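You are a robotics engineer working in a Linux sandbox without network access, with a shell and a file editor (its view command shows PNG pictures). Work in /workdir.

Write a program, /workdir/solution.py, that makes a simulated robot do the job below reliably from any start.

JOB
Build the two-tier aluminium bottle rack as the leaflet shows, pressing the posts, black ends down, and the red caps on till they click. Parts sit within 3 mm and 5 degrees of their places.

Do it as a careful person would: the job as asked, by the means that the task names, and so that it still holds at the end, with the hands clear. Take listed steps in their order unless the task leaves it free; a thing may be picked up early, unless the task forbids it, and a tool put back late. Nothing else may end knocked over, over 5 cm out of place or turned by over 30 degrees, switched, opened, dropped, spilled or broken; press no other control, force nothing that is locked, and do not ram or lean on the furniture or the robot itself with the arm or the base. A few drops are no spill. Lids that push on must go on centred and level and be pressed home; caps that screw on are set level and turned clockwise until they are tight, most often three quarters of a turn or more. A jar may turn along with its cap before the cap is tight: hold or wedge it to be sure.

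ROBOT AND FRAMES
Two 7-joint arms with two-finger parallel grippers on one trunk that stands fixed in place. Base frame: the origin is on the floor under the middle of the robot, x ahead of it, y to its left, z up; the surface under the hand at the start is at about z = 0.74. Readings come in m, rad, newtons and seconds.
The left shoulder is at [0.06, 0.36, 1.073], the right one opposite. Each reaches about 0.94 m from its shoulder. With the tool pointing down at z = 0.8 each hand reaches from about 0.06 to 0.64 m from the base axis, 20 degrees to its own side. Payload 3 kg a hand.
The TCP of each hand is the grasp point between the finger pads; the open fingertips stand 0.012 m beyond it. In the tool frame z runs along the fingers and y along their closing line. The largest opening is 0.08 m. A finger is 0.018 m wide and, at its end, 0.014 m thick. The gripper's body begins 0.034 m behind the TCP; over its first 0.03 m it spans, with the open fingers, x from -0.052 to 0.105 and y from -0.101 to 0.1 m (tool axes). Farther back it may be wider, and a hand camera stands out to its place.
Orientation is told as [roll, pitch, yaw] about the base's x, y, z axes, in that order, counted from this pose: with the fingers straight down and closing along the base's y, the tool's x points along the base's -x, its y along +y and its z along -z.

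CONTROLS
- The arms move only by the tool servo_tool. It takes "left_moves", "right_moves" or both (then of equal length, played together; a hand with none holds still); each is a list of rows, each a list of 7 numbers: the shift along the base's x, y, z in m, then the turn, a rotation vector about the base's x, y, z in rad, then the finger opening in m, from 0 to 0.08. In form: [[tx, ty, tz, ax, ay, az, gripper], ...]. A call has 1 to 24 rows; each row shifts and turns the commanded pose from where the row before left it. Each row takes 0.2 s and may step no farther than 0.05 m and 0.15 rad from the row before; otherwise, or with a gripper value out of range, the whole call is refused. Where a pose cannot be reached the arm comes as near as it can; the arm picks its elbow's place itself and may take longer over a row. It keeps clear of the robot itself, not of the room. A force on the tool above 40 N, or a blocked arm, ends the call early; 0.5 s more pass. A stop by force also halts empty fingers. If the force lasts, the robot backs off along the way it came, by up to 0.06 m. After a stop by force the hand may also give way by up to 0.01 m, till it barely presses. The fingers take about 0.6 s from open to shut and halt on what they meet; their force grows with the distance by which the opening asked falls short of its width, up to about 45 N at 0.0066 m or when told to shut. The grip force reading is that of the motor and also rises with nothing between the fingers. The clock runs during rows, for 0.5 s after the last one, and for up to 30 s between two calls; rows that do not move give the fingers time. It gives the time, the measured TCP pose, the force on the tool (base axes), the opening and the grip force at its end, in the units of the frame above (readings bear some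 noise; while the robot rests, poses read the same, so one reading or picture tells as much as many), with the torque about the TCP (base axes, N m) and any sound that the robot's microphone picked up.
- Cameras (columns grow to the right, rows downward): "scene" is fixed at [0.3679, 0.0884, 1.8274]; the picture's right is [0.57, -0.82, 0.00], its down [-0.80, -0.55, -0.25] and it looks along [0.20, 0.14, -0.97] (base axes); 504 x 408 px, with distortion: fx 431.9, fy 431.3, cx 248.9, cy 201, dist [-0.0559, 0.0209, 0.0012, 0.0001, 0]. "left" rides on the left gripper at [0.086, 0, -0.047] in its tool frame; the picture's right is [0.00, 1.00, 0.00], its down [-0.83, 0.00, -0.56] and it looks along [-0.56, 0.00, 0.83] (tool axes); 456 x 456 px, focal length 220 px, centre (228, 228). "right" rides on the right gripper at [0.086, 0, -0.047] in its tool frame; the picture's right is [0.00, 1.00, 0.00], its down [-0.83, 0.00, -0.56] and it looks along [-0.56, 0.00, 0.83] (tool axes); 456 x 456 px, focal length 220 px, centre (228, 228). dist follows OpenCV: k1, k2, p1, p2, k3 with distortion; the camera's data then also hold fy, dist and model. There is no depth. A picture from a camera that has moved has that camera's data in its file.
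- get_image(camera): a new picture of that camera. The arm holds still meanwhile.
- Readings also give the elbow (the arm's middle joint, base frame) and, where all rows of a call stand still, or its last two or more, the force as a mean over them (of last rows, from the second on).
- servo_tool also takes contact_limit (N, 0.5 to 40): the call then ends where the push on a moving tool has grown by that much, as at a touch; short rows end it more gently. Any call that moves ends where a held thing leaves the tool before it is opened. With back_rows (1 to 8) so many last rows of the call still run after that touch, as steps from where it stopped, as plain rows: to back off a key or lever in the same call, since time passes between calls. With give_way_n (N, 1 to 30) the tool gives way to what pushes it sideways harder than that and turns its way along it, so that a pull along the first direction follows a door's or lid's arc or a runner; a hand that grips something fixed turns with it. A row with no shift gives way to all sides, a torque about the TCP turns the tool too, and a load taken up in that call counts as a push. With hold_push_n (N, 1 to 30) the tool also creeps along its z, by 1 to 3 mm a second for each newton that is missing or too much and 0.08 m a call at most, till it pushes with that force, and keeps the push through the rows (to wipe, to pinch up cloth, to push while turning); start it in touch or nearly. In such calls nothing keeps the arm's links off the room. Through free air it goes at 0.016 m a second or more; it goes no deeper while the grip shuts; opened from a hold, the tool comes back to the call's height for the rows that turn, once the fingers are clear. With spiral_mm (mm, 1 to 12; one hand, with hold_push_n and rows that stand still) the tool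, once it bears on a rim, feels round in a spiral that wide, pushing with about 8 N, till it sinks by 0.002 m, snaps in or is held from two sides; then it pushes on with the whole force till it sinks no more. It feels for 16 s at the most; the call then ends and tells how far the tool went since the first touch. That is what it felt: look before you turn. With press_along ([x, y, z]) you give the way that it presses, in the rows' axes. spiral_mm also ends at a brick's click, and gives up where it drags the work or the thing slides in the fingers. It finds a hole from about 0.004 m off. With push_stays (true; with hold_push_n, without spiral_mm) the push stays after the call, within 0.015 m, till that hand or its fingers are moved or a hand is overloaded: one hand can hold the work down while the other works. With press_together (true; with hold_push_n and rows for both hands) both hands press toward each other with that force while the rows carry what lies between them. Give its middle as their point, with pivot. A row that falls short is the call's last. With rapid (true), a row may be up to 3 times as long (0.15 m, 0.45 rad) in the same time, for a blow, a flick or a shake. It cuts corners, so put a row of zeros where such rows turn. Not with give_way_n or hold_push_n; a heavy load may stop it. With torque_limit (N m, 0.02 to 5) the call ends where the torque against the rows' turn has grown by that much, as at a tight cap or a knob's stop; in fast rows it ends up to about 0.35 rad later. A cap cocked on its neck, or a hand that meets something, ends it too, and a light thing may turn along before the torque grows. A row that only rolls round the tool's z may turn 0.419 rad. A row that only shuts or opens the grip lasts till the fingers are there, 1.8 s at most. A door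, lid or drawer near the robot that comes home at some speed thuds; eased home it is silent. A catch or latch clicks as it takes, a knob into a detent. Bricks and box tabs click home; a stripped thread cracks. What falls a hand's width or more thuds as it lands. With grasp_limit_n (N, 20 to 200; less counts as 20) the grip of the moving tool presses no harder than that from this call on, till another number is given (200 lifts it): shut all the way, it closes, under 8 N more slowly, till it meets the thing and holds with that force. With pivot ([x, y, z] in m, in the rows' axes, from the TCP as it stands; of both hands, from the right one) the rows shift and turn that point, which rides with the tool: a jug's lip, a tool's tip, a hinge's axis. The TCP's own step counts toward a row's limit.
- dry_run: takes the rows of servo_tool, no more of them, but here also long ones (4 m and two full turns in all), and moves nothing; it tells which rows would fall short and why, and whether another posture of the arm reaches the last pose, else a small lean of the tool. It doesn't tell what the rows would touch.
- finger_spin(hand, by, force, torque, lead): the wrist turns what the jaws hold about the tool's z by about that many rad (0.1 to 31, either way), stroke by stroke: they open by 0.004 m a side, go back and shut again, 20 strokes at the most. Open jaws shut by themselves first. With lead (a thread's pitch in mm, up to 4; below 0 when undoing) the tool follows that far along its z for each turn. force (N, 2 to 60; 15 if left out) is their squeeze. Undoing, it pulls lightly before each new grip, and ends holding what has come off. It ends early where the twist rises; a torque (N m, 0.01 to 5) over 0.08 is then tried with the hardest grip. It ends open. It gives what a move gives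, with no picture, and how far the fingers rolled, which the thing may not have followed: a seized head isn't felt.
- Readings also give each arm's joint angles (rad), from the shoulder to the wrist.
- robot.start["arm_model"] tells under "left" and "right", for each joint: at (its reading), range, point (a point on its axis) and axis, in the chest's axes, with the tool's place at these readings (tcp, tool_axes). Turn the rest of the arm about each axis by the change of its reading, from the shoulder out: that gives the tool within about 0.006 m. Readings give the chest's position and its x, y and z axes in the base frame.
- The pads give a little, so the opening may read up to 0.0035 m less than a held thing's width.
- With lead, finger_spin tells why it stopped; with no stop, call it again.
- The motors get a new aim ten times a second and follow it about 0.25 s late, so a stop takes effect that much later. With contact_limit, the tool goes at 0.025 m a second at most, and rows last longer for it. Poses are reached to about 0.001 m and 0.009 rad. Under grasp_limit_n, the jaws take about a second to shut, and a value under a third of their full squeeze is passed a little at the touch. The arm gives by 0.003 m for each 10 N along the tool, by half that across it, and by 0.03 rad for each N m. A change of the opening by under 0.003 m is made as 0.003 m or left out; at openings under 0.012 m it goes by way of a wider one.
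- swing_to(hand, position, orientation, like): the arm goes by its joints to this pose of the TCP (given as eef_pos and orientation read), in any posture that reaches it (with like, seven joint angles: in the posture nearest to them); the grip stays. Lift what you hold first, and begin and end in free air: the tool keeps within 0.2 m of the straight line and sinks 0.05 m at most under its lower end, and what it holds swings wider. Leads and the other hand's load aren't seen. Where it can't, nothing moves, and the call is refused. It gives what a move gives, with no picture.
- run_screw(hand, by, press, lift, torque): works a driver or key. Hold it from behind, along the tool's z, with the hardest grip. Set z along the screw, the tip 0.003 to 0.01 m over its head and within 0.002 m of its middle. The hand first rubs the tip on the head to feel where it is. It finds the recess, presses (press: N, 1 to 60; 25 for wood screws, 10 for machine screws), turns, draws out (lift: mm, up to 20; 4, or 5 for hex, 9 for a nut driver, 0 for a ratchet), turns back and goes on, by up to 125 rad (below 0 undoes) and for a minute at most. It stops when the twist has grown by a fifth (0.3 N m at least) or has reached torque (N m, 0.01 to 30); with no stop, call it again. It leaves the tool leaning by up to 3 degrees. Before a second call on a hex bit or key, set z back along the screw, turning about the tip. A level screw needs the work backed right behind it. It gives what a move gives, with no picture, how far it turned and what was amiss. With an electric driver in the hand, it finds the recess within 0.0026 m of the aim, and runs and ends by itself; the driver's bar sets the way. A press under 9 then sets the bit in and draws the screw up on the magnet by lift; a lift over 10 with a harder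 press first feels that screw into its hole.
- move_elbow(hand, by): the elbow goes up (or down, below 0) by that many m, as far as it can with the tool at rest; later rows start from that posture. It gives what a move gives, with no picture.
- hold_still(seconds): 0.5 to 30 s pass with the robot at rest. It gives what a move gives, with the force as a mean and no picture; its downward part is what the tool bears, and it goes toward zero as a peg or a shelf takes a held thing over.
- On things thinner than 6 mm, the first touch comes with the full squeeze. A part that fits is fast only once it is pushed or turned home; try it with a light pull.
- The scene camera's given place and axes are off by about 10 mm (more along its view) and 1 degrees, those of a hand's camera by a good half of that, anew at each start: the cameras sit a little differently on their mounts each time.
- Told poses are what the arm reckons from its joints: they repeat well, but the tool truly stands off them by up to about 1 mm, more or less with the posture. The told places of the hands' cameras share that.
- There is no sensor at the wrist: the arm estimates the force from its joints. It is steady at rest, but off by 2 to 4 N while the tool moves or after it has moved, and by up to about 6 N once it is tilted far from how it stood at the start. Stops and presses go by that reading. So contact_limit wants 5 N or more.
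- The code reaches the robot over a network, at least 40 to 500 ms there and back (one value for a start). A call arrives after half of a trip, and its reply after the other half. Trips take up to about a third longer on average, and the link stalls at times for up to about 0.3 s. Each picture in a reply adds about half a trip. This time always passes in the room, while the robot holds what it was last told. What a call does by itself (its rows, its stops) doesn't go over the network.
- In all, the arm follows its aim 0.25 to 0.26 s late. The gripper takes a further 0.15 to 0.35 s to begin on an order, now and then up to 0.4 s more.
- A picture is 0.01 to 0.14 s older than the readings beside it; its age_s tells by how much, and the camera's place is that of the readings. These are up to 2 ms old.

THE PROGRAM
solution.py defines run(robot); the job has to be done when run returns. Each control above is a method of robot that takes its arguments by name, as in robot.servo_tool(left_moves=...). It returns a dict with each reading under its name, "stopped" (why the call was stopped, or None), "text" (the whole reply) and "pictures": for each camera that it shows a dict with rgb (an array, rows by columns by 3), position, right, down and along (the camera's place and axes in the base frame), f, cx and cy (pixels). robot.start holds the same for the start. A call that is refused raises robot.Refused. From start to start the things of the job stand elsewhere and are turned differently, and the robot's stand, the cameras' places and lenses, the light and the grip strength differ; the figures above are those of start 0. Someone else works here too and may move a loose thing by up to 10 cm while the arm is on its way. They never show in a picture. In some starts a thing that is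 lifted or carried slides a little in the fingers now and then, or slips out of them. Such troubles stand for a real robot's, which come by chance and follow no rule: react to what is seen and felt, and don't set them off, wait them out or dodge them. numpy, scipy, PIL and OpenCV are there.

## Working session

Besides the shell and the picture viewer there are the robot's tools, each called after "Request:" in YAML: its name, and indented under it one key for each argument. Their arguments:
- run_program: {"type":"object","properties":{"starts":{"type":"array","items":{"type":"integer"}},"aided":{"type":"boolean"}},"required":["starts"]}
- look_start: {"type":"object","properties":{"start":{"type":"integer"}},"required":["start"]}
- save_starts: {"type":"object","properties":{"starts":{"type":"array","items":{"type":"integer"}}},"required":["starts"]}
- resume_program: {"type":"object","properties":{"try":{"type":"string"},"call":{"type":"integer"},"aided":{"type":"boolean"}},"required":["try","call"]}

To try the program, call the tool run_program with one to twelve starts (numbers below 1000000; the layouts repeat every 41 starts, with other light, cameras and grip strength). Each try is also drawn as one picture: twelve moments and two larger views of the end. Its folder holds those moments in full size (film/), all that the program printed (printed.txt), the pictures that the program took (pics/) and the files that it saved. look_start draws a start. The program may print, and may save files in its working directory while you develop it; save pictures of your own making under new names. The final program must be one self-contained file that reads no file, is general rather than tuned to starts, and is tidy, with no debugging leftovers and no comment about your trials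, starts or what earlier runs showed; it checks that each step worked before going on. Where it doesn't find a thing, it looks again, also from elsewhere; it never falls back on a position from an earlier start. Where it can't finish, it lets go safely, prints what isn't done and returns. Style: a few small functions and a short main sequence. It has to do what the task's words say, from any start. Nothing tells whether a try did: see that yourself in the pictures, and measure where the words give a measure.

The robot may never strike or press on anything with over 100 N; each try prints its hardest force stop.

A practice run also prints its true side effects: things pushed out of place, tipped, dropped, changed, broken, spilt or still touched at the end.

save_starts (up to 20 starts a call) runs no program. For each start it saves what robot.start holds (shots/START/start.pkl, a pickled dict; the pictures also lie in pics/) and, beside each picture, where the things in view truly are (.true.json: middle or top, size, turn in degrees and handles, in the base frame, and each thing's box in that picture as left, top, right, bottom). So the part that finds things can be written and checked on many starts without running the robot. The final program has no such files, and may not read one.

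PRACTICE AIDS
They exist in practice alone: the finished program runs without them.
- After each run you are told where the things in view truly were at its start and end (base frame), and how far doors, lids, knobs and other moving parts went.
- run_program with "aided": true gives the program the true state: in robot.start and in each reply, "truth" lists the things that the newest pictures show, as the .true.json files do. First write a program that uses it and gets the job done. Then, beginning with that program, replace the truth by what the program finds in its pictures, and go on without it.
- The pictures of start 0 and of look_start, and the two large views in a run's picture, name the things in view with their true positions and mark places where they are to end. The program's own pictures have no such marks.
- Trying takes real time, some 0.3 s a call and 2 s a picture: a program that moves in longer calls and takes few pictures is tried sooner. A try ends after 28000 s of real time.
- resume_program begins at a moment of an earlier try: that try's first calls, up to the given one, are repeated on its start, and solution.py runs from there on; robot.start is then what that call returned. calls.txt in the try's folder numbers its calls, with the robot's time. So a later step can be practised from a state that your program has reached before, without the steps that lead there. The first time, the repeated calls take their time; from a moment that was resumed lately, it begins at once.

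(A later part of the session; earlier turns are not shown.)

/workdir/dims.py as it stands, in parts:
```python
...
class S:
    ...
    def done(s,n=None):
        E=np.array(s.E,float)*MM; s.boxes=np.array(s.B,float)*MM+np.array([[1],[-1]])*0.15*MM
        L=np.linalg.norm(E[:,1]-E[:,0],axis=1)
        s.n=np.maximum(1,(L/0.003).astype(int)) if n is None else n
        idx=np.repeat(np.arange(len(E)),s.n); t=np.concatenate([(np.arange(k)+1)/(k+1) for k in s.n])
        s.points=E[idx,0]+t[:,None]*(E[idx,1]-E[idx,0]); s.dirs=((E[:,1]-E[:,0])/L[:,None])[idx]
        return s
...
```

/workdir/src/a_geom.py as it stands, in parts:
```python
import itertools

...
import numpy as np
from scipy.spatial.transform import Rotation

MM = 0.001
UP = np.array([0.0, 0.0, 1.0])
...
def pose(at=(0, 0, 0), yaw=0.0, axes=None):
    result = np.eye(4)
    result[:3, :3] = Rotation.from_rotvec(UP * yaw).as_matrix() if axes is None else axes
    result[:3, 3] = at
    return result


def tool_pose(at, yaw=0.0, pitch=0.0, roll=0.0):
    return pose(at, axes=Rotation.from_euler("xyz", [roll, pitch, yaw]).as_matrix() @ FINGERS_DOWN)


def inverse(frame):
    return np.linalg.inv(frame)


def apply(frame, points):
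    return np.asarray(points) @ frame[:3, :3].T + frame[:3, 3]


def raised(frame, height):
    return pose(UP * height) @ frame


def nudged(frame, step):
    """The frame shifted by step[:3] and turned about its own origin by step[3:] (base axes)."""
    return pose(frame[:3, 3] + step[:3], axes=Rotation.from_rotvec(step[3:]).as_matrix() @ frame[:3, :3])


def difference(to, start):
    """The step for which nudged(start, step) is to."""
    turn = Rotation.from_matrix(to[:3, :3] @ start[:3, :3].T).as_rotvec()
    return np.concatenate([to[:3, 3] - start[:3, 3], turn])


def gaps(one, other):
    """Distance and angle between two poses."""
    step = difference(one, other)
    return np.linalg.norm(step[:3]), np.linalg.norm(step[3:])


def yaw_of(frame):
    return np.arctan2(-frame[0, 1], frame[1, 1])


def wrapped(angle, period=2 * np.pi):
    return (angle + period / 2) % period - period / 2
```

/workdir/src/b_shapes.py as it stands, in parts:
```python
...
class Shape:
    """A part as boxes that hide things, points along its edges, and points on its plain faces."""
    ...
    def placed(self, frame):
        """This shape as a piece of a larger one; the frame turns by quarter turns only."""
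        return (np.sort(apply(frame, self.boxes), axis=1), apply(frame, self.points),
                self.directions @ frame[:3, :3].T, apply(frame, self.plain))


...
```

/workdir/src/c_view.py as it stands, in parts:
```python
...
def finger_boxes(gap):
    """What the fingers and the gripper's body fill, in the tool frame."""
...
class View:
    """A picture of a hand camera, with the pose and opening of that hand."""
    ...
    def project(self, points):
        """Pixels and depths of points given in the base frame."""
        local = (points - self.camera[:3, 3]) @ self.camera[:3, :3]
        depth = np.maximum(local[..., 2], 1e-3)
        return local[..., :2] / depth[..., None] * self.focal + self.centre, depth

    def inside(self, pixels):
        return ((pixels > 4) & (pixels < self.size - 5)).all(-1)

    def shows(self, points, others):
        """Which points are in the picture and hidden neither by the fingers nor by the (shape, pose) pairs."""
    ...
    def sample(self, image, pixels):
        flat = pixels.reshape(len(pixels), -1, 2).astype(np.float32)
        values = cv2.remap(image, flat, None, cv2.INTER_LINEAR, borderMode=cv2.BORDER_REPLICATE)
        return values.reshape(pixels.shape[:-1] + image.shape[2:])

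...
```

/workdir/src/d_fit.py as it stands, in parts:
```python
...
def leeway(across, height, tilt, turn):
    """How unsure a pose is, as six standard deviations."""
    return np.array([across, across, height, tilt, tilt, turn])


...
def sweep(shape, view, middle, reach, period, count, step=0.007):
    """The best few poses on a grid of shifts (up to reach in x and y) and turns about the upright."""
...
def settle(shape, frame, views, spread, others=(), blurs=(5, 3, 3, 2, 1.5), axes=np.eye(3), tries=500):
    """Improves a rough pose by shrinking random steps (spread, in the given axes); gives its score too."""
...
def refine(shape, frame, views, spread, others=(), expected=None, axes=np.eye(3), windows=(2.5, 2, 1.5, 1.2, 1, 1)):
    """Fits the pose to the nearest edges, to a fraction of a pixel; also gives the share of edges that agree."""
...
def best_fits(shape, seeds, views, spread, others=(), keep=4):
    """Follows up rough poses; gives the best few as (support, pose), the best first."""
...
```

```bash
cd /workdir; cat > src/e_hand.py <<'E'

# ---------------------------------------------------------------- a hand

class Hand:
    """One arm: its moves, its fingers and its camera."""

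    def __init__(self, robot, name):
        self.robot, self.name = robot, name
        self.side = 1 if name == "left" else -1
        self.shoulder = np.array(robot.start["chest position"]) + robot.start["arm_model"][name]["point"][0]
        self.mount = np.eye(4)
        self.part = self.in_hand = None
        self.read(robot.start)
        self.aim, self.opening = self.tool, min(self.gap, 0.08)

    def read(self, reply):
        roll, pitch, yaw = reply[self.name + "_orientation"]
        self.tool = tool_pose(reply[self.name + "_eef_pos"], yaw, pitch, roll)
        self.gap, self.stopped = reply[self.name + "_finger_gap"], reply["stopped"]
        self.heard = reply["text"]

    def wrist_turn(self, tool):
        """How far the wrist is turned from the middle of its range, and the yaw of that middle."""
        out = tool[:3, 3] - self.shoulder
        middle = np.arctan2(out[1], out[0]) - self.side * np.pi / 4
        return wrapped(yaw_of(tool) - middle), middle

    def reaches(self, tool):
        out = tool[:3, 3] - 0.207 * tool[:3, 2] - self.shoulder
        along = out @ tool[:3, 2]
        stretch = np.hypot(np.sqrt(out @ out - along ** 2) - 0.088, along)
        return 0.25 < stretch < 0.706 and abs(self.wrist_turn(tool)[0]) < 2.55

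    def between(self, start, goal, step):
        """Poses along a straight line; the wrist turns the way that its range allows."""
        yaws = [sum(self.wrist_turn(frame)) for frame in (start, goal)]
        leans = [pose(yaw=-yaw) @ pose(axes=frame[:3, :3]) for yaw, frame in zip(yaws, (start, goal))]
        lean, shift = difference(leans[1], leans[0]), goal[:3, 3] - start[:3, 3]
        turn = np.hypot(yaws[1] - yaws[0], np.linalg.norm(lean))
        count = int(max(1, np.ceil(np.linalg.norm(shift) / step), np.ceil(turn / 0.125)))
        return [pose(start[:3, 3] + t * shift, (1 - t) * yaws[0] + t * yaws[1]) @ nudged(leans[0], t * lean)
                for t in np.arange(1, count + 1) / count]

    def move(self, *goals, step=0.04, rest=0, **options):
        """Goes through the goals; tells whether it got to the last without a stop."""
        track = [self.aim]
        for goal in goals:
            track += self.between(track[-1], goal, step)
        track += [track[-1]] * rest
        rows = [[*map(float, difference(b, a)), float(self.opening)] for a, b in zip(track, track[1:])]
        for first in range(0, len(rows), 24):
            self.read(self.robot.servo_tool(**{self.name + "_moves": rows[first:first + 24]}, **options))
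            self.aim = track[min(first + 24, len(rows))]
            distance, angle = gaps(self.tool, self.aim)
            log(f"  move {self.name} {fmt(self.tool)} err {np.round(difference(self.tool, self.aim) * 1000, 1)} gap {self.gap}", options or "", self.stopped or "", self.robot.extra(self.name))  #dev
            if self.stopped or distance > 0.004 or angle > 0.04:
                self.aim = self.tool
                return False
        self.aim = nudged(self.aim, 0.25 * difference(self.tool, self.aim))
        return True

    def grip(self, opening):
        self.opening = float(np.clip(opening, 0, 0.08))
        self.move(self.aim, rest=1)

    def look(self):
        picture = self.robot.get_image(camera=self.name)["pictures"][self.name]
        self.robot.keep(picture, self)  #dev
        return View(picture, self.tool, self.gap, self.mount)

    def looking_at(self, point, distance, yaw, pitch):
        """The tool pose from which the camera sees the point in the middle of its picture."""
        tool = tool_pose((0, 0, 0), yaw, pitch)
        tool[:3, 3] = point - apply(tool, CAMERA_PLACE + distance * CAMERA_AXIS)
        return tool


CAMERA_PLACE, CAMERA_AXIS = np.array([0.086, 0, -0.047]), np.array([-0.56, 0, 0.83])
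HAND_BULK = np.array([[[-52, -101, -110], [35, 101, -34]], [[35, -30, -110], [105, 30, -34]]]) * MM


def hand_boxes(opening):
    return np.concatenate([finger_boxes(opening)[1:], HAND_BULK])


def box_corners(boxes):
    return np.array([corner for low, high in boxes for corner in itertools.product(*zip(low, high))])

E
cat > src/f_bench.py <<'E'

# ---------------------------------------------------------------- what stands on the table

TABLE = 0.74
TRAY_FLOOR = 4 * MM
BUILD_PLACE = np.array([0.385, 0.0])


class Trouble(Exception):
    """A step that could not be done."""


class Part:
    def __init__(self, shape, frame):
        self.shape, self.frame = shape, frame


class Bench:
    """The hands, the loose parts, and the rack as far as it is built."""

    def __init__(self, robot):
        self.robot = robot
        self.left, self.right = self.hands = Hand(robot, "left"), Hand(robot, "right")
        self.loose, self.built = [], []
        self.rack = None

    def add_to_rack(self, shape, place):
        self.built.append((shape, place))
        self.rack.shape = Shape([shape.placed(place) for shape, place in self.built])

    def things(self, without=None):
        """The (shape, pose) of everything known, held parts too."""
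        for hand in self.hands:
            if hand.part:
                hand.part.frame = hand.tool @ hand.in_hand
        parts = self.loose + [part for part in (self.rack, self.left.part, self.right.part) if part]
        return [(part.shape, part.frame) for part in parts if part is not without]

    def obstacles(self, without=None):
        parts = [part for part in self.loose + [self.rack] if part and part is not without]
        return np.concatenate([np.zeros((0, 3))] + [apply(part.frame, part.shape.points) for part in parts])


def fits(tool, opening, obstacles, margin=2 * MM):
    """Whether the hand has room at this pose."""
    boxes = hand_boxes(opening)
    local = apply(inverse(tool), obstacles)[:, None]
    touches = ((local > boxes[:, 0] - margin) & (local < boxes[:, 1] + margin)).all(2).any()
    return not touches and apply(tool, box_corners(boxes))[:, 2].min() > TABLE + margin


def travel(bench, hand, goal):
    """Up, across above everything near the way, and down to the goal."""
    start = hand.aim
    bulk = box_corners(hand_boxes(hand.opening))
    if hand.part:
        bulk = np.vstack([bulk, apply(hand.in_hand, box_corners(hand.part.shape.boxes))])
    hang = max(-(bulk @ frame[2, :3]).min() for frame in (start, goal))
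    ends = [frame.copy() for frame in (start, goal, start, goal)]
    if gaps(start, goal)[0] > 0.2:
        for frame in ends[2:]:
            frame[0, 3] = min(frame[0, 3], 0.7)
    route = [ends[0], ends[2], ends[3], ends[1]]
    way = np.concatenate([np.linspace(a[:2, 3], b[:2, 3], 12) for a, b in zip(route, route[1:])])
    obstacles = bench.obstacles()
    near = np.linalg.norm(obstacles[:, None, :2] - way, axis=2).min(1) < 0.15
    height = max(obstacles[near, 2].max(initial=0), TABLE + 0.04) + hang + 0.02
    for frame in route:
        frame[2, 3] = max(frame[2, 3], height)
    for leg in ([route[0]], route[1:], [goal]):
        leg = [frame for frame, before in zip(leg, [hand.aim] + leg) if max(gaps(frame, before)) > 2e-3]
        if leg and not hand.move(*leg):
            return False
    return True


def park(bench, hand):
    goal = tool_pose((0.36, hand.side * 0.43, TABLE + 0.27))
    if gaps(goal, hand.tool)[0] > 0.02:
        travel(bench, hand, goal)


def take_turn(bench, hand):
    park(bench, bench.right if hand is bench.left else bench.left)

E
cat > src/g_survey.py <<'E'

# ---------------------------------------------------------------- looking round

def overview(bench, hand, x, y):
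    """A picture from high above the point."""
    poses = [hand.looking_at(np.array([x, y, TABLE]), 0.39, 0.0, pitch) for pitch in (0.25, 0.1, -0.05, -0.2)]
    travel(bench, hand, next((tool for tool in poses if hand.reaches(tool)), poses[-1]))
    return hand.look()


def scan(bench, hand, shape, height, spots, period, spread, enough, known=()):
    """Looks from above at one spot after another, till it sees the shape somewhere new."""
    for x, y in spots:
        view = overview(bench, hand, x, y)
        seeds = sweep(shape, view, pose((x, y, height)), (0.19, 0.25), period, 24 if shape is SHELF else 10)
        for support, frame in best_fits(shape, seeds, [view], spread, keep=8):
            whole = view.inside(view.project(apply(frame, shape.points))[0]).mean() > 0.85
            log("scan", round(support, 2), fmt(frame), whole)  #dev
            if support > enough and whole and all(gaps(frame, other)[0] > 0.06 for other in known):
                return frame
    raise Trouble("a part could not be found")


def calibrate(bench, hand, part, middle):
    """Looks at the part from several sides and works out how the camera truly sits on the hand."""
    sightings = []
    for yaw, pitch in ((0, 0.5), (0.9, 0.15), (0, -0.15), (-1.3, 0.1), (-2.3, 0.35), (-1.2, 0.55)):
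        tool = hand.looking_at(apply(part.frame, middle), 0.26, hand.side * yaw, pitch)
        if hand.reaches(tool) and travel(bench, hand, tool):
            view = hand.look()
            spread = leeway(0.009, 0.007, 0.015, 0.015)
            support, frame = best_fits(part.shape, [part.frame] * 1, [view], spread)[0]
            log("calib", round(support, 2), fmt(frame))  #dev
            if support > 0.45:
                sightings.append((view.told, inverse(view.camera) @ frame))
    if len(sightings) < 3:
        raise Trouble("the hand camera could not be calibrated")
    level = pose(part.frame[:3, 3], yaw_of(part.frame))

    def misfit(values):
        mount, frame = nudged(np.eye(4), values[:6]), nudged(level, values[6:])
        errors = [difference(told @ mount @ seen, frame) / leeway(4e-4, 4e-4, 0.002, 0.002) for told, seen in sightings]
        return np.concatenate(errors + [values[:6] / leeway(0.008, 0.008, 0.015, 0.015), values[9:11] / 0.002])

    values = least_squares(misfit, np.zeros(12), x_scale=1e-3, loss="soft_l1").x
    hand.mount, part.frame = nudged(np.eye(4), values[:6]), nudged(level, values[6:])
    log("mount", np.round(values[:6] * 1000, 1), fmt(part.frame), "\n", np.round(misfit(values)[:-8].reshape(-1, 6), 1))  #dev


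def survey(bench):
    """Finds the tray's parts, the base frame and the shelves."""
    steady = leeway(0.006, 0.006, 0.01, 0.05)
    take_turn(bench, bench.right)
    spots = [(0.7, -0.1), (0.6, -0.25), (0.62, 0.05), (0.45, -0.1)]
    tray = Part(TRAY, scan(bench, bench.right, TRAY, TABLE + TRAY_FLOOR, spots, 2 * np.pi, steady, 0.42))
    bench.loose = [tray]
    calibrate(bench, bench.right, tray, np.array([0, -0.07, 0.02]))
    bench.loose = [Part(shape, tray.frame @ pose((x * MM, y * MM, 0))) for shape, x, y in TRAY_PLACES]
    take_turn(bench, bench.left)
    spots = [(0.65, 0.22), (0.5, 0.25), (0.72, 0.35), (0.45, 0.05)]
    base = Part(BASE, scan(bench, bench.left, BASE, TABLE, spots, np.pi, steady, 0.5))
    bench.loose.append(base)
    calibrate(bench, bench.left, base, 0.02 * UP)
    spots = [(0.55, 0.52), (0.76, 0.55), (0.65, 0.65), (0.75, 0.42), (0.45, 0.4)]
    for first in range(2):
        known = [part.frame for part in bench.loose if part.shape is SHELF]
        frame = scan(bench, bench.left, SHELF, TABLE + 0.012, spots[first:] + spots[:first], np.pi,
                     leeway(0.007, 0.007, 0.08, 0.05), 0.55, known)
        bench.loose.append(Part(SHELF, frame))

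E
cat > src/h_work.py <<'E'

# ---------------------------------------------------------------- taking and fitting a part

QUARTERS, HALVES = np.arange(4) * np.pi / 2, np.arange(2) * np.pi

Kind = namedtuple("Kind", "name width grips turns entry clicks")
KINDS = {  # grips: TCP place (mm) and hand yaws; turns: that leave the part the same; entry: its way in (mm)
    BASE: Kind("base frame", 20, [((x, y, 17), HALVES) for x in (0, -30, 30) for y in (-50, 50)], HALVES, 0, False),
    SHELF: Kind("shelf", 6, [((0, y, 20), HALVES + np.pi / 2) for y in (0, -20, 20)], HALVES, 26, False),
    LONG_POST: Kind("long post", 20, [((0, 0, 86), QUARTERS)], QUARTERS, 23, True),
    SHORT_POST: Kind("short post", 20, [((0, 0, 35), QUARTERS)], QUARTERS, 19, True),
    CAP: Kind("red cap", 20, [((0, 0, 16), QUARTERS)], QUARTERS, 19, True),
    JOINT: Kind("corner joint", 15, [((0, 0, 54), QUARTERS)], [0.0], 20, False),
    SHORT_RAIL: Kind("short rail", 20, [((0, 0, 15.5), HALVES)], HALVES, 20, False),
    LONG_RAIL: Kind("long rail", 20, [((-25, 0, 15.5), [0.0]), ((25, 0, 15.5), [np.pi])], HALVES, 20, False),
    GUARD: Kind("guard rail", 20, [((-30, 0, 30), [0.0]), ((30, 0, 30), [np.pi])], HALVES, 18, False),
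}

Plan = namedtuple("Plan", "cost hand grasp turn opening")


def plan_grasp(bench, part, goal, hands):
    """The plainest grasp (tool pose in the part's frame) that has reach and room at the part and at its goal."""
    kind, plans = KINDS[part.shape], []
    obstacles = bench.obstacles(without=part)
    grips = [(rank, np.array(at) * MM, yaw) for rank, (at, yaws) in enumerate(kind.grips) for yaw in yaws]
    for hand, (rank, at, yaw), pitch, turn in itertools.product(hands, grips, (0, -0.1, -0.2, -0.3, -0.4, 0.1, 0.2, 0.3),
                                                                kind.turns):
        grasp = tool_pose(at, yaw, pitch)
        start, end = part.frame @ grasp, goal @ pose(yaw=turn) @ grasp
        if all(hand.reaches(raised(tool, lift)) for tool in (start, end) for lift in (0, 0.06)):
            cost = (10 * abs(pitch) + 0.2 * rank + 0.3 * abs(wrapped(yaw_of(start))) + 0.3 * abs(wrapped(yaw_of(end)))
                    + 0.2 * abs(hand.wrist_turn(start)[0]) + 0.2 * abs(hand.wrist_turn(end)[0]) + 0.3 * (hand.side > 0))
            plans.append(Plan(cost, hand, grasp, turn, 0))
    for plan, play in itertools.product(sorted(plans, key=lambda plan: plan.cost), (14, 9)):
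        opening = (kind.width + play) * MM
        if all(fits(frame @ plan.grasp, opening, obstacles) for frame in (part.frame, goal @ pose(yaw=plan.turn))):
            return plan._replace(opening=opening)
    raise Trouble(f"no way to take the {kind.name}")


def relocate(bench, part, view, spread):
    """Updates the part's pose from the view; tells whether it was seen about where it was."""
    others = bench.things(without=part)
    rough = settle(part.shape, part.frame, [view], spread * (2, 2, 1, 1, 1, 2), others, (3, 2, 2, 1.5))[1]
    support, frame = max((refine(part.shape, start, [view], spread * (4, 4, 1, 1, 1, 4), others, part.frame)
                          for start in (part.frame, rough)), key=lambda fit: fit[0])
    log("relocate", KINDS[part.shape].name if part.shape in KINDS else "rack", round(support, 2), fmt(frame), np.round(difference(frame, part.frame) * 1000, 1))  #dev
    bench.robot.overlay(view, [(part.shape, frame)], others)  #dev
    if support > 0.35:
        part.frame = frame
    return support > 0.35


def check_hold(bench, hand, view):
    """Updates how the part sits in the fingers."""
    part, axes = hand.part, hand.tool[:3, :3]
    others = bench.things(without=part)
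    pivot = pose(hand.in_hand[:3, :3].T @ hand.in_hand[:3, 3])
    shape, frame = Shape([part.shape.placed(pivot)]), part.frame @ inverse(pivot)
    spread = np.array([0.002, 0.001, 0.0007, 0.005, 0.02, 0.005])
    support, found = refine(shape, frame, [view], spread, others, axes=axes)
    log("hold", round(support, 2), np.round(np.kron(np.eye(2), axes.T) @ difference(found, frame) * 1000, 1))  #dev
    bench.robot.overlay(view, [(shape, found)], others)  #dev
    hand.in_hand = inverse(hand.tool) @ found @ pivot
    return support


def pick(bench, part, goal):
    """Takes the part up; gives the hand and the turn in which the part is to go to its goal."""
    kind = KINDS[part.shape]
    plan = plan_grasp(bench, part, goal, bench.hands)
    hand = plan.hand
    log("PICK", kind.name, hand.name, fmt(plan.grasp), plan.turn, plan.opening)  #dev
    take_turn(bench, hand)
    hand.opening = plan.opening
    travel(bench, hand, raised(part.frame @ plan.grasp, 0.045))
    spread = leeway(0.002, 0.003, 0.03, 0.02) if part.shape is SHELF else leeway(0.0015, 0.0006, 0.003, 0.015)
    relocate(bench, part, hand.look(), spread)
    hand.move(raised(part.frame @ plan.grasp, 0.03))
    hand.move(part.frame @ plan.grasp, step=0.005, contact_limit=12)
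    hand.grip(0)
    bench.loose.remove(part)
    hand.part, hand.in_hand = part, inverse(hand.tool) @ part.frame
    hand.move(raised(hand.aim, 0.025), step=0.008)
    return hand, plan.turn


def release(bench, hand):
    part, hand.part = hand.part, None
    part.frame = hand.tool @ hand.in_hand
    hand.grip((KINDS[part.shape].width + 12) * MM)
    hand.move(raised(hand.aim, 0.05), step=0.015)


def fit(bench, part, place):
    """Puts the part in its place, given in the rack's frame."""
    kind = KINDS[part.shape]
    hand, turn = pick(bench, part, bench.rack.frame @ place)
    place = place @ pose(yaw=turn)

    def tool_for(height):
        return raised(bench.rack.frame @ place, height) @ inverse(hand.in_hand)

    spread = leeway(0.0015, 0.001, 0.004, 0.01)
    if part.shape is SHELF:
        travel(bench, hand, tool_for(0.14) @ pose((-0.07, 0, 0)))
        view = hand.look()
        check_hold(bench, hand, view)
        relocate(bench, bench.rack, view, spread)
    travel(bench, hand, tool_for((kind.entry + 10) * MM))
    view = hand.look()
    check_hold(bench, hand, view)
    if part.shape is not SHELF:
        relocate(bench, bench.rack, view, spread)
    hand.move(tool_for((kind.entry + 3) * MM), rest=1)
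    hand.move(tool_for(-2 * MM), step=0.002, contact_limit=8)
    log("LEFT TO GO", np.round(difference(hand.tool, tool_for(0)) * 1000, 1))  #dev
    if kind.clicks:
        hand.move(raised(hand.aim, -0.012), step=0.001, contact_limit=28)
        log("LEFT TO GO", np.round(difference(hand.tool, tool_for(0)) * 1000, 1))  #dev
        hand.move(tool_for(0), step=0.003)
    release(bench, hand)
    part.frame = bench.rack.frame @ place
    view = hand.look()
    bench.loose.append(part)
    relocate(bench, bench.rack, view, spread)
    relocate(bench, part, view, leeway(0.001, 0.001, 0.02, 0.02))
    bench.loose.remove(part)
    log("PLACED", kind.name, np.round(difference(part.frame, bench.rack.frame @ place) * 1000, 1))  #dev
    bench.add_to_rack(part.shape, place)


def bring_base(bench):
    """Sets the base frame down where both hands reach it, and finds its front."""
    base = next(part for part in bench.loose if part.shape is BASE)
    goal = pose((*BUILD_PLACE, TABLE), -np.pi / 2)
    hand, turn = pick(bench, base, goal)
    goal = goal @ pose(yaw=turn)
    travel(bench, hand, raised(goal, 0.01) @ inverse(hand.in_hand))
    hand.move(raised(goal, -0.003) @ inverse(hand.in_hand), step=0.002, contact_limit=8)
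    release(bench, hand)
    bench.rack = base
    bench.add_to_rack(BASE, np.eye(4))
    for _ in range(2):
        label = apply(base.frame, np.array([(x, -60, z) for x in range(-20, 21, 2) for z in (11, 14, 17)]) * MM)
        travel(bench, hand, hand.looking_at(apply(base.frame, [0, -0.04, 0.02]), 0.2, yaw_of(base.frame) + np.pi / 2, 0))
        view = hand.look()
        relocate(bench, base, view, leeway(0.003, 0.001, 0.004, 0.02))
        colours = view.sample(view.rgb, view.project(label)[0][None])[0]
        red = np.median(colours[:, 0] / (colours[:, 1] + 5))
        log("red", red)  #dev
        if red > 1.4:
            return
        base.frame = base.frame @ pose(yaw=np.pi)
    raise Trouble("the base frame's FRONT label was not found")


def leaflet():
    """The steps after the first: each a list of (shape, place in the base frame's axes)."""
    def at(shape, x, y, z, quarters=0):
        return shape, pose(np.array([x, y, z]) * MM, quarters * np.pi / 2)

    return [[at(SHELF, 0, 0, 24)],
            [at(LONG_POST, x, y, 27) for x, y in CORNERS],
            [at(JOINT, x, y, 107, quarters) for quarters, (x, y) in enumerate(CORNERS)],
            [at(SHORT_RAIL, x, 0, 127, 1) for x in (-110, 110)] + [at(LONG_RAIL, 0, y, 127) for y in (-50, 50)],
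            [at(SHELF, 0, 0, 147)],
            [at(CAP, x, -50, 150) for x in (-110, 110)] + [at(SHORT_POST, x, 50, 150) for x in (-110, 110)],
            [at(GUARD, 0, 50, 177)]]


def run(robot):
    robot = Spy(robot)  #dev
    bench = Bench(robot)
    survey(bench)
    bring_base(bench)
    for step in leaflet():
        for shape, place in sorted(step, key=lambda item: (KINDS[item[0]].name, -(bench.rack.frame @ item[1])[0, 3])):
            part = min((part for part in bench.loose if part.shape is shape), key=lambda part: part.frame[0, 3])
            fit(bench, part, place)
    for hand in bench.hands:
        park(bench, hand)
E
cat > src/z_spy.py <<'E'


import pickle, time, os
LOG = open("log.txt", "w")
def log(*a):
    print(*a, file=LOG, flush=True)
def fmt(T): return f"{np.round(T[:3,3]*1000,1)} yaw {np.degrees(yaw_of(T)):.1f} tilt {np.degrees(np.arccos(min(1,abs(T[2,2])))):.1f}"
np.set_printoptions(linewidth=200, suppress=True)
class Spy:
    def __init__(s, robot):
        s.r = robot; s.start = robot.start; s.Refused = robot.Refused; s.n = 0; s.last = robot.start; s.k = 0; s.im = None
        s.tape = open("tape.pkl", "wb"); pickle.dump(("start", {}, robot.start), s.tape)
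    def __getattr__(s, name):
        def call(**kw):
            r = getattr(s.r, name)(**kw); s.n += 1; s.last = r
            pickle.dump((name, kw, r), s.tape); s.tape.flush()
            return r
        return call
    def extra(s, h):
        t = [l for l in s.last["text"].split("\n") if not l.startswith(("left", "right", "chest", "clock", "stopped"))]
        return f"#{s.n} t={s.last['clock']} F={s.last[h + '_ft_force']} " + " | ".join(t)
    def keep(s, picture, hand):
        s.im = None; log(f"  look #{s.n} {hand.name}")
    def overlay(s, v, items, others):
        if s.im is None:
            s.im = cv2.resize(np.clip(255 * (v.rgb[:, :, ::-1] / 255) ** 0.7, 0, 255).astype(np.uint8), None, fx=2, fy=2, interpolation=cv2.INTER_CUBIC); s.k = 0
        for sh, T in items:
            P = apply(T, sh.points); ok = v.shows(P, items + list(others))
            for u, w in (v.project(P[ok])[0] + 0.5) * 2 - 0.5:
                cv2.circle(s.im, (int(round(u)), int(round(w))), 0, [(0, 255, 0), (255, 0, 255), (0, 255, 255)][s.k % 3], -1)
        s.k += 1
        cv2.imwrite(f"o{s.n:03d}.jpg", s.im, [1, 93, cv2.IMWRITE_JPEG_SAMPLING_FACTOR, cv2.IMWRITE_JPEG_SAMPLING_FACTOR_444])
E
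sed -i 's/^import itertools$/import itertools\nfrom collections import namedtuple/; s/^from scipy.spatial.transform import Rotation/from scipy.optimize import least_squares\nfrom scipy.spatial.transform import Rotation/' src/a_geom.py
cat > build.sh <<'E'
#!/bin/bash
# ./build.sh [final]
cd /workdir
if [ "$1" = final ]; then cat src/[a-y]_*.py | grep -v '#dev$' > solution.py; else cat src/[a-z]_*.py > solution.py; fi
python3 -m py_compile solution.py && wc -l solution.py
E
chmod +x build.sh; ./build.sh
```

```text
833 solution.py
```

Request:
run_program:
  starts: [0]

```text
start 0: the program crashed; ended at 116 s after 54 calls; force stops 0; side effects: none; picture: runs/008_start0/film.png
truly, at the start (base frame, m): rack base frame middle [0.676, 0.233, 0.765], turned -18.0 degrees; rack shelf middle [0.491, 0.553, 0.767], turned -76.0 degrees; rack shelf middle [0.729, 0.573, 0.773], turned -92.0 degrees; corner joint middle [0.646, 0.017, 0.775], turned -83.0 degrees; corner joint middle [0.654, -0.045, 0.775], turned -83.0 degrees; corner joint middle [0.662, -0.106, 0.775], turned -83.0 degrees; corner joint middle [0.67, -0.168, 0.775], turned -83.0 degrees; long rail middle [0.556, -0.065, 0.754], turned -83.0 degrees; short rail middle [0.595, 0.0, 0.754], turned -83.0 degrees; long rail middle [0.509, -0.071, 0.754], turned -83.0 degrees; short rail middle [0.61, -0.119, 0.754], turned -83.0 degrees; back guard rail middle [0.704, -0.069, 0.763], turned -83.0 degrees; long post middle [0.742, 0.05, 0.794], turned -83.0 degrees; long post middle [0.747, 0.005, 0.794], turned -83.0 degrees; long post middle [0.753, -0.04, 0.794], turned -83.0 degrees; long post middle [0.759, -0.084, 0.794], turned -83.0 degrees
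truly, at the end (base frame, m): rack base frame middle [0.385, 0.0, 0.765], turned -90.0 degrees; rack shelf middle [0.491, 0.553, 0.767], turned -76.0 degrees; rack shelf middle [0.729, 0.573, 0.773], turned -92.0 degrees; corner joint middle [0.646, 0.017, 0.775], turned -83.0 degrees; corner joint middle [0.654, -0.045, 0.775], turned -83.0 degrees; corner joint middle [0.662, -0.106, 0.775], turned -83.0 degrees; corner joint middle [0.67, -0.168, 0.775], turned -83.0 degrees; long rail middle [0.556, -0.065, 0.754], turned -83.0 degrees; short rail middle [0.595, 0.0, 0.754], turned -83.0 degrees; long rail middle [0.509, -0.071, 0.754], turned -83.0 degrees; short rail middle [0.61, -0.119, 0.754], turned -83.0 degrees; back guard rail middle [0.704, -0.069, 0.763], turned -83.0 degrees; long post middle [0.742, 0.05, 0.794], turned -83.0 degrees; long post middle [0.747, 0.005, 0.794], turned -83.0 degrees; long post middle [0.753, -0.04, 0.794], turned -83.0 degrees; long post middle [0.759, -0.084, 0.794], turned -83.0 degrees
Traceback (most recent call last):
  File "solution.py", line 795, in run
    bring_base(bench)
    ~~~~~~~~~~^^^^^^^
  File "solution.py", line 774, in bring_base
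    raise Trouble("the base frame's FRONT label was not found")
<run_path>.Trouble: the base frame's FRONT label was not found
```

```bash
cd /workdir && cat build.sh && wc -l src/*.py && cat runs/008_start0/log.txt | head -80; ls runs/008_start0
```

```text
#!/bin/bash
# ./build.sh [final]
cd /workdir
if [ "$1" = final ]; then cat src/[a-y]_*.py | grep -v '#dev$' > solution.py; else cat src/[a-z]_*.py > solution.py; fi
python3 -m py_compile solution.py && wc -l solution.py
   62 src/a_geom.py
   81 src/b_shapes.py
  130 src/c_view.py
  102 src/d_fit.py
   88 src/e_hand.py
   85 src/f_bench.py
   70 src/g_survey.py
  183 src/h_work.py
   32 src/z_spy.py
  833 total
  move left [ 360.2  429.8 1009.3] yaw -0.0 tilt 0.3 err [ 0.2 -0.2 -0.7 -4.  -2.  -0. ] gap 0.08   #1 t=2.3 F=[1.1, -0.2, 0.8] 
  move right [ 639.7 -100.1 1039.7] yaw -0.1 tilt 14.4 err [-0.5 -0.1 -1.2 -1.   1.  -1.8] gap 0.08   #2 t=4.3 F=[-0.9, -1.3, 1.2] 
  look #3 right
scan 0.7 [707.6 -66.9 741. ] yaw -82.7 tilt 0.2 True
  move right [666.7 -76.5 939.6] yaw -0.1 tilt 28.5 err [-0.1 -0.7  1.8 -1.8 -2.  -1. ] gap 0.08   #4 t=16.6 F=[-1.7, -0.3, 1.8] 
  look #5 right
calib 0.71 [706.7 -66.9 740.2] yaw -82.7 tilt 0.1
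  move right [616.9 -49.7 937.1] yaw -51.5 tilt 8.8 err [-0.3 -0.3  0.2  3.1  2.5  1. ] gap 0.08   #6 t=20.6 F=[-1.7, -1.0, 1.1] 
  look #7 right
calib 0.73 [708.6 -70.3 741.2] yaw -82.8 tilt 0.0
  move right [554.  -74.9 918.9] yaw -0.0 tilt 8.5 err [-0.   0.9 -0.2 -0.   2.  -0. ] gap 0.08   #8 t=25.3 F=[-0.8, -0.4, -0.3] 
  look #9 right
calib 0.74 [708.7 -67.  742.4] yaw -82.8 tilt 0.1
  move right [ 626.1 -116.1  934.7] yaw 74.4 tilt 5.6 err [-0.7  0.6 -0.3  2.9 -0.8 -2. ] gap 0.08   #10 t=30.0 F=[-2.0, -0.4, 1.5] 
  look #11 right
calib 0.72 [703.8 -65.7 741.7] yaw -82.8 tilt 0.1
  move right [636.8 -74.  941. ] yaw 131.9 tilt 20.2 err [-0.1  0.4  0.9 -1.  -3.4  2.7] gap 0.08   #12 t=34.1 F=[-1.9, -0.1, -0.6] 
  look #13 right
calib 0.68 [702.  -68.8 740.5] yaw -82.8 tilt 0.1
  move right [651.7 -40.  936.2] yaw 68.5 tilt 31.1 err [-0.   0.9  0.   6.5 -2.6 -5. ] gap 0.08   #14 t=38.3 F=[-1.6, -1.4, 2.0] 
  move right [651.7 -40.  936.1] yaw 68.7 tilt 31.2 err [-0.   0.9 -0.1  5.6 -2.2 -1. ] gap 0.08   #15 t=39.3 F=[-1.6, -1.0, 2.2] 
  look #16 right
calib 0.71 [703.7 -67.  740. ] yaw -82.8 tilt 0.1
mount [-2.1 -1.1 -4.   1.  -0.2 -0.2] [705.  -69.2 744.2] yaw -82.8 tilt 0.0 
 [[-0.3  0.4 -0.5 -0.2  0.9  0.3]
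 [ 0.2 -0.2  0.   0.2 -0.1 -0.2]
 [-0.2  0.2  0.5 -0.1 -1.1 -0.3]
 [-0.  -0.2  1.   0.4  0.1 -0. ]
 [ 0.1  0.1 -0.2  0.2  0.3  0.1]
 [ 0.3 -0.2 -0.6 -0.8  0.2  0.1]]
  move right [ 359.4 -429.2 1010.2] yaw -0.3 tilt 0.3 err [-0.6  0.8  0.2  5.   2.  -5. ] gap 0.08   #17 t=44.3 F=[-1.0, 0.3, -1.3] 
  move left [ 590.6  219.7 1041.5] yaw 0.1 tilt 14.2 err [ 0.4 -0.3  0.6  1.9 -2.   1.5] gap 0.08   #18 t=46.8 F=[-1.3, 1.1, 0.9] 
  look #19 left
scan 0.76 [685.1 228.9 733.9] yaw 161.7 tilt 0.9 True
  move left [713.3 229.5 930.2] yaw -0.1 tilt 28.7 err [-0.1  0.4 -0.4  0.   1.  -1. ] gap 0.08   #20 t=51.2 F=[-1.2, 0.2, 0.5] 
  look #21 left
calib 0.67 [681.7 230.4 732.9] yaw 161.9 tilt 1.0
  move left [664.2 202.9 930.2] yaw 51.6 tilt 8.5 err [ 0.4  0.2  0.5 -1.7 -3.7  0.6] gap 0.08   #22 t=54.8 F=[1.0, 1.9, -0.6] 
  look #23 left
calib 0.7 [682.9 236.7 735.1] yaw 161.6 tilt 0.9
  move left [600.3 229.3 911.7] yaw -0.3 tilt 8.7 err [-0.3  0.2 -0.2  3.  -1.  -4.6] gap 0.08   #24 t=58.5 F=[0.3, 1.3, 0.8] 
  look #25 left
calib 0.8 [684.8 230.2 736.8] yaw 161.4 tilt 1.0
  move left [673.6 269.9 928.3] yaw -74.5 tilt 5.8 err [ 0.2 -0.1  0.5  1.5 -1.6 -0.2] gap 0.08   #26 t=62.6 F=[-0.8, -0.4, 1.4] 
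  look #27 left
calib 0.72 [675.9 225.3 735.7] yaw 161.6 tilt 0.9
  move left [683.2 227.7 933.9] yaw -131.9 tilt 20.0 err [-0.3  0.   1.   0.5  2.1 -1.3] gap 0.08   #28 t=66.2 F=[0.5, 2.5, 1.2] 
  look #29 left
calib 0.72 [670.7 230.  734.3] yaw 161.8 tilt 0.9
  move left [698.4 194.3 929.8] yaw -68.9 tilt 31.5 err [ 0.   0.1  0.8  1.2 -3.2 -3.1] gap 0.08   #30 t=69.9 F=[-1.9, 2.6, 2.5] 
  look #31 left
calib 0.67 [676.1 227.7 732.9] yaw 161.9 tilt 0.7
mount [-0.7 -1.8 -7.1  9.  11.2  9.2] [676.6 232.9 739.7] yaw 161.4 tilt 0.1 
 [[ 0.2  0.3 -0.2 -1.  -0.2  0. ]
 [-0.2 -0.2  0.2  0.3  0.7 -0. ]
 [ 0.5 -0.3 -1.2 -0.2 -0.2 -0.1]
 [-0.5  0.1  0.3 -0.3 -0.1 -0. ]
 [-0.2 -0.2  0.6  0.5  0.1 -0. ]
 [ 0.3  0.3 -0.   0.6 -0.6  0.1]]
  move left [ 490.7  519.5 1041.9] yaw 0.1 tilt 14.3 err [ 0.5 -0.5  1.   1.9  0.   2.5] gap 0.08   #32 t=74.1 F=[-0.8, 0.1, 0.6] 
  look #33 left
scan 0.86 [493.3 552.9 753.3] yaw 104.4 tilt 7.4 True
  move left [ 700.5  549.8 1042.6] yaw 0.1 tilt 14.5 err [ 0.5 -0.2  1.7  2.9  3.   1.3] gap 0.08   #34 t=78.0 F=[-1.2, 0.3, 1.3] 
  look #35 left
scan 0.83 [728.4 572.9 760.2] yaw 87.9 tilt 0.8 True
PICK base frame left [  0. -50.  17.] yaw 180.0 tilt 0.0 3.141592653589793 0.034
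  move left [693.1 280.3 823.8] yaw -18.8 tilt 0.2 err [ 0.6  0.   0.1  0.9  3.8 -3.9] gap 0.0345   #36 t=82.6 F=[-0.3, 1.7, 0.4] 
  move left [692.9 280.1 801.9] yaw -18.8 tilt 0.1 err [ 0.4 -0.2  0.2 -1.6  2.5 -3.9] gap 0.0345   #37 t=83.7 F=[-0.5, 0.7, 2.1] 
  look #38 left
relocate base frame 0.76 [676.5 233.1 739.7] yaw 161.4 tilt 0.1 [-0.2  0.2 -0.   0.9  1.8 -0.1]
  move left [692.5 280.  786.9] yaw -18.8 tilt 0.2 err [ 0.1 -0.5  0.2 -1.9  2.6 -3.8] gap 0.0345   #39 t=85.8 F=[0.7, 0.6, 0.2] 
  move left [692.8 279.6 756.8] yaw -18.3 tilt 0.2 err [ 0.4 -0.9  0.1  1.2 -3.7  5.2] gap 0.0345 {'contact_limit': 12}  #40 t=88.0 F=[-0.1, 1.5, 1.8] 
  move left [693.2 280.  756.9] yaw -18.3 tilt 0.2 err [ 0.7 -0.2  0.2  0.6 -3.7  3.9] gap 0.0199   #41 t=89.9 F=[1.0, 1.6, 1.5] 
  move left [692.7 280.5 781.3] yaw -18.3 tilt 0.2 err [ 0.   0.3 -0.5 -0.5 -2.5  2.9] gap 0.0199   #42 t=91.6 F=[-0.4, 1.5, -2.0] 
  move left [692.2 280.8 839.1] yaw -18.3 tilt 0.2 err [-0.5  0.5 -0.5 -0.1 -0.9  2.2] gap 0.0199   #43 t=92.8 F=[0.3, 0.5, -2.4] 
  move left [434.6  -0.2 840.1] yaw -89.9 tilt 0.7 err [-0.2  0.7  0.5 -2.9 -6.7 -3.4] gap 0.0199   #44 t=95.7 F=[0.5, 1.8, -2.7] 
  move left [435.4  -0.7 767.8] yaw -89.9 tilt 0.3 err [ 0.6  0.2  0.6 -0.9  0.3 -3.4] gap 0.0199   #45 t=96.9 F=[0.6, 2.0, -3.3] 
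  move left [435.3  -0.9 756.9] yaw -89.8 tilt 0.2 err [ 0.5  0.   2.7  0.1  2.3 -1.4] gap 0.0199 {'contact_limit': 8} stopped in row 7 (left hand): the force on the tool changed by as much as was asked; the commanded pose now lies on the row's line, as far along as the tool got #46 t=99.5 F=[0.1, 0.8, -2.7] 
  move left [435.3  -0.9 757.1] yaw -89.9 tilt 0.3 err [ 0.   0.   0.2 -1.  -0.  -2. ] gap 0.0319   #47 t=101.0 F=[-0.1, 0.4, -0.6] 
  move left [434.6  -0.4 806.9] yaw -89.8 tilt 0.3 err [-0.7  0.5 -0.1 -0.7 -0.   0.5] gap 0.0319   #48 t=102.6 F=[0.9, 1.2, 0.4] 
calls.txt
film
film.png
log.txt
o038.jpg
o051.jpg
o054.jpg
pics
printed.txt
solution.py
tape.pkl
```

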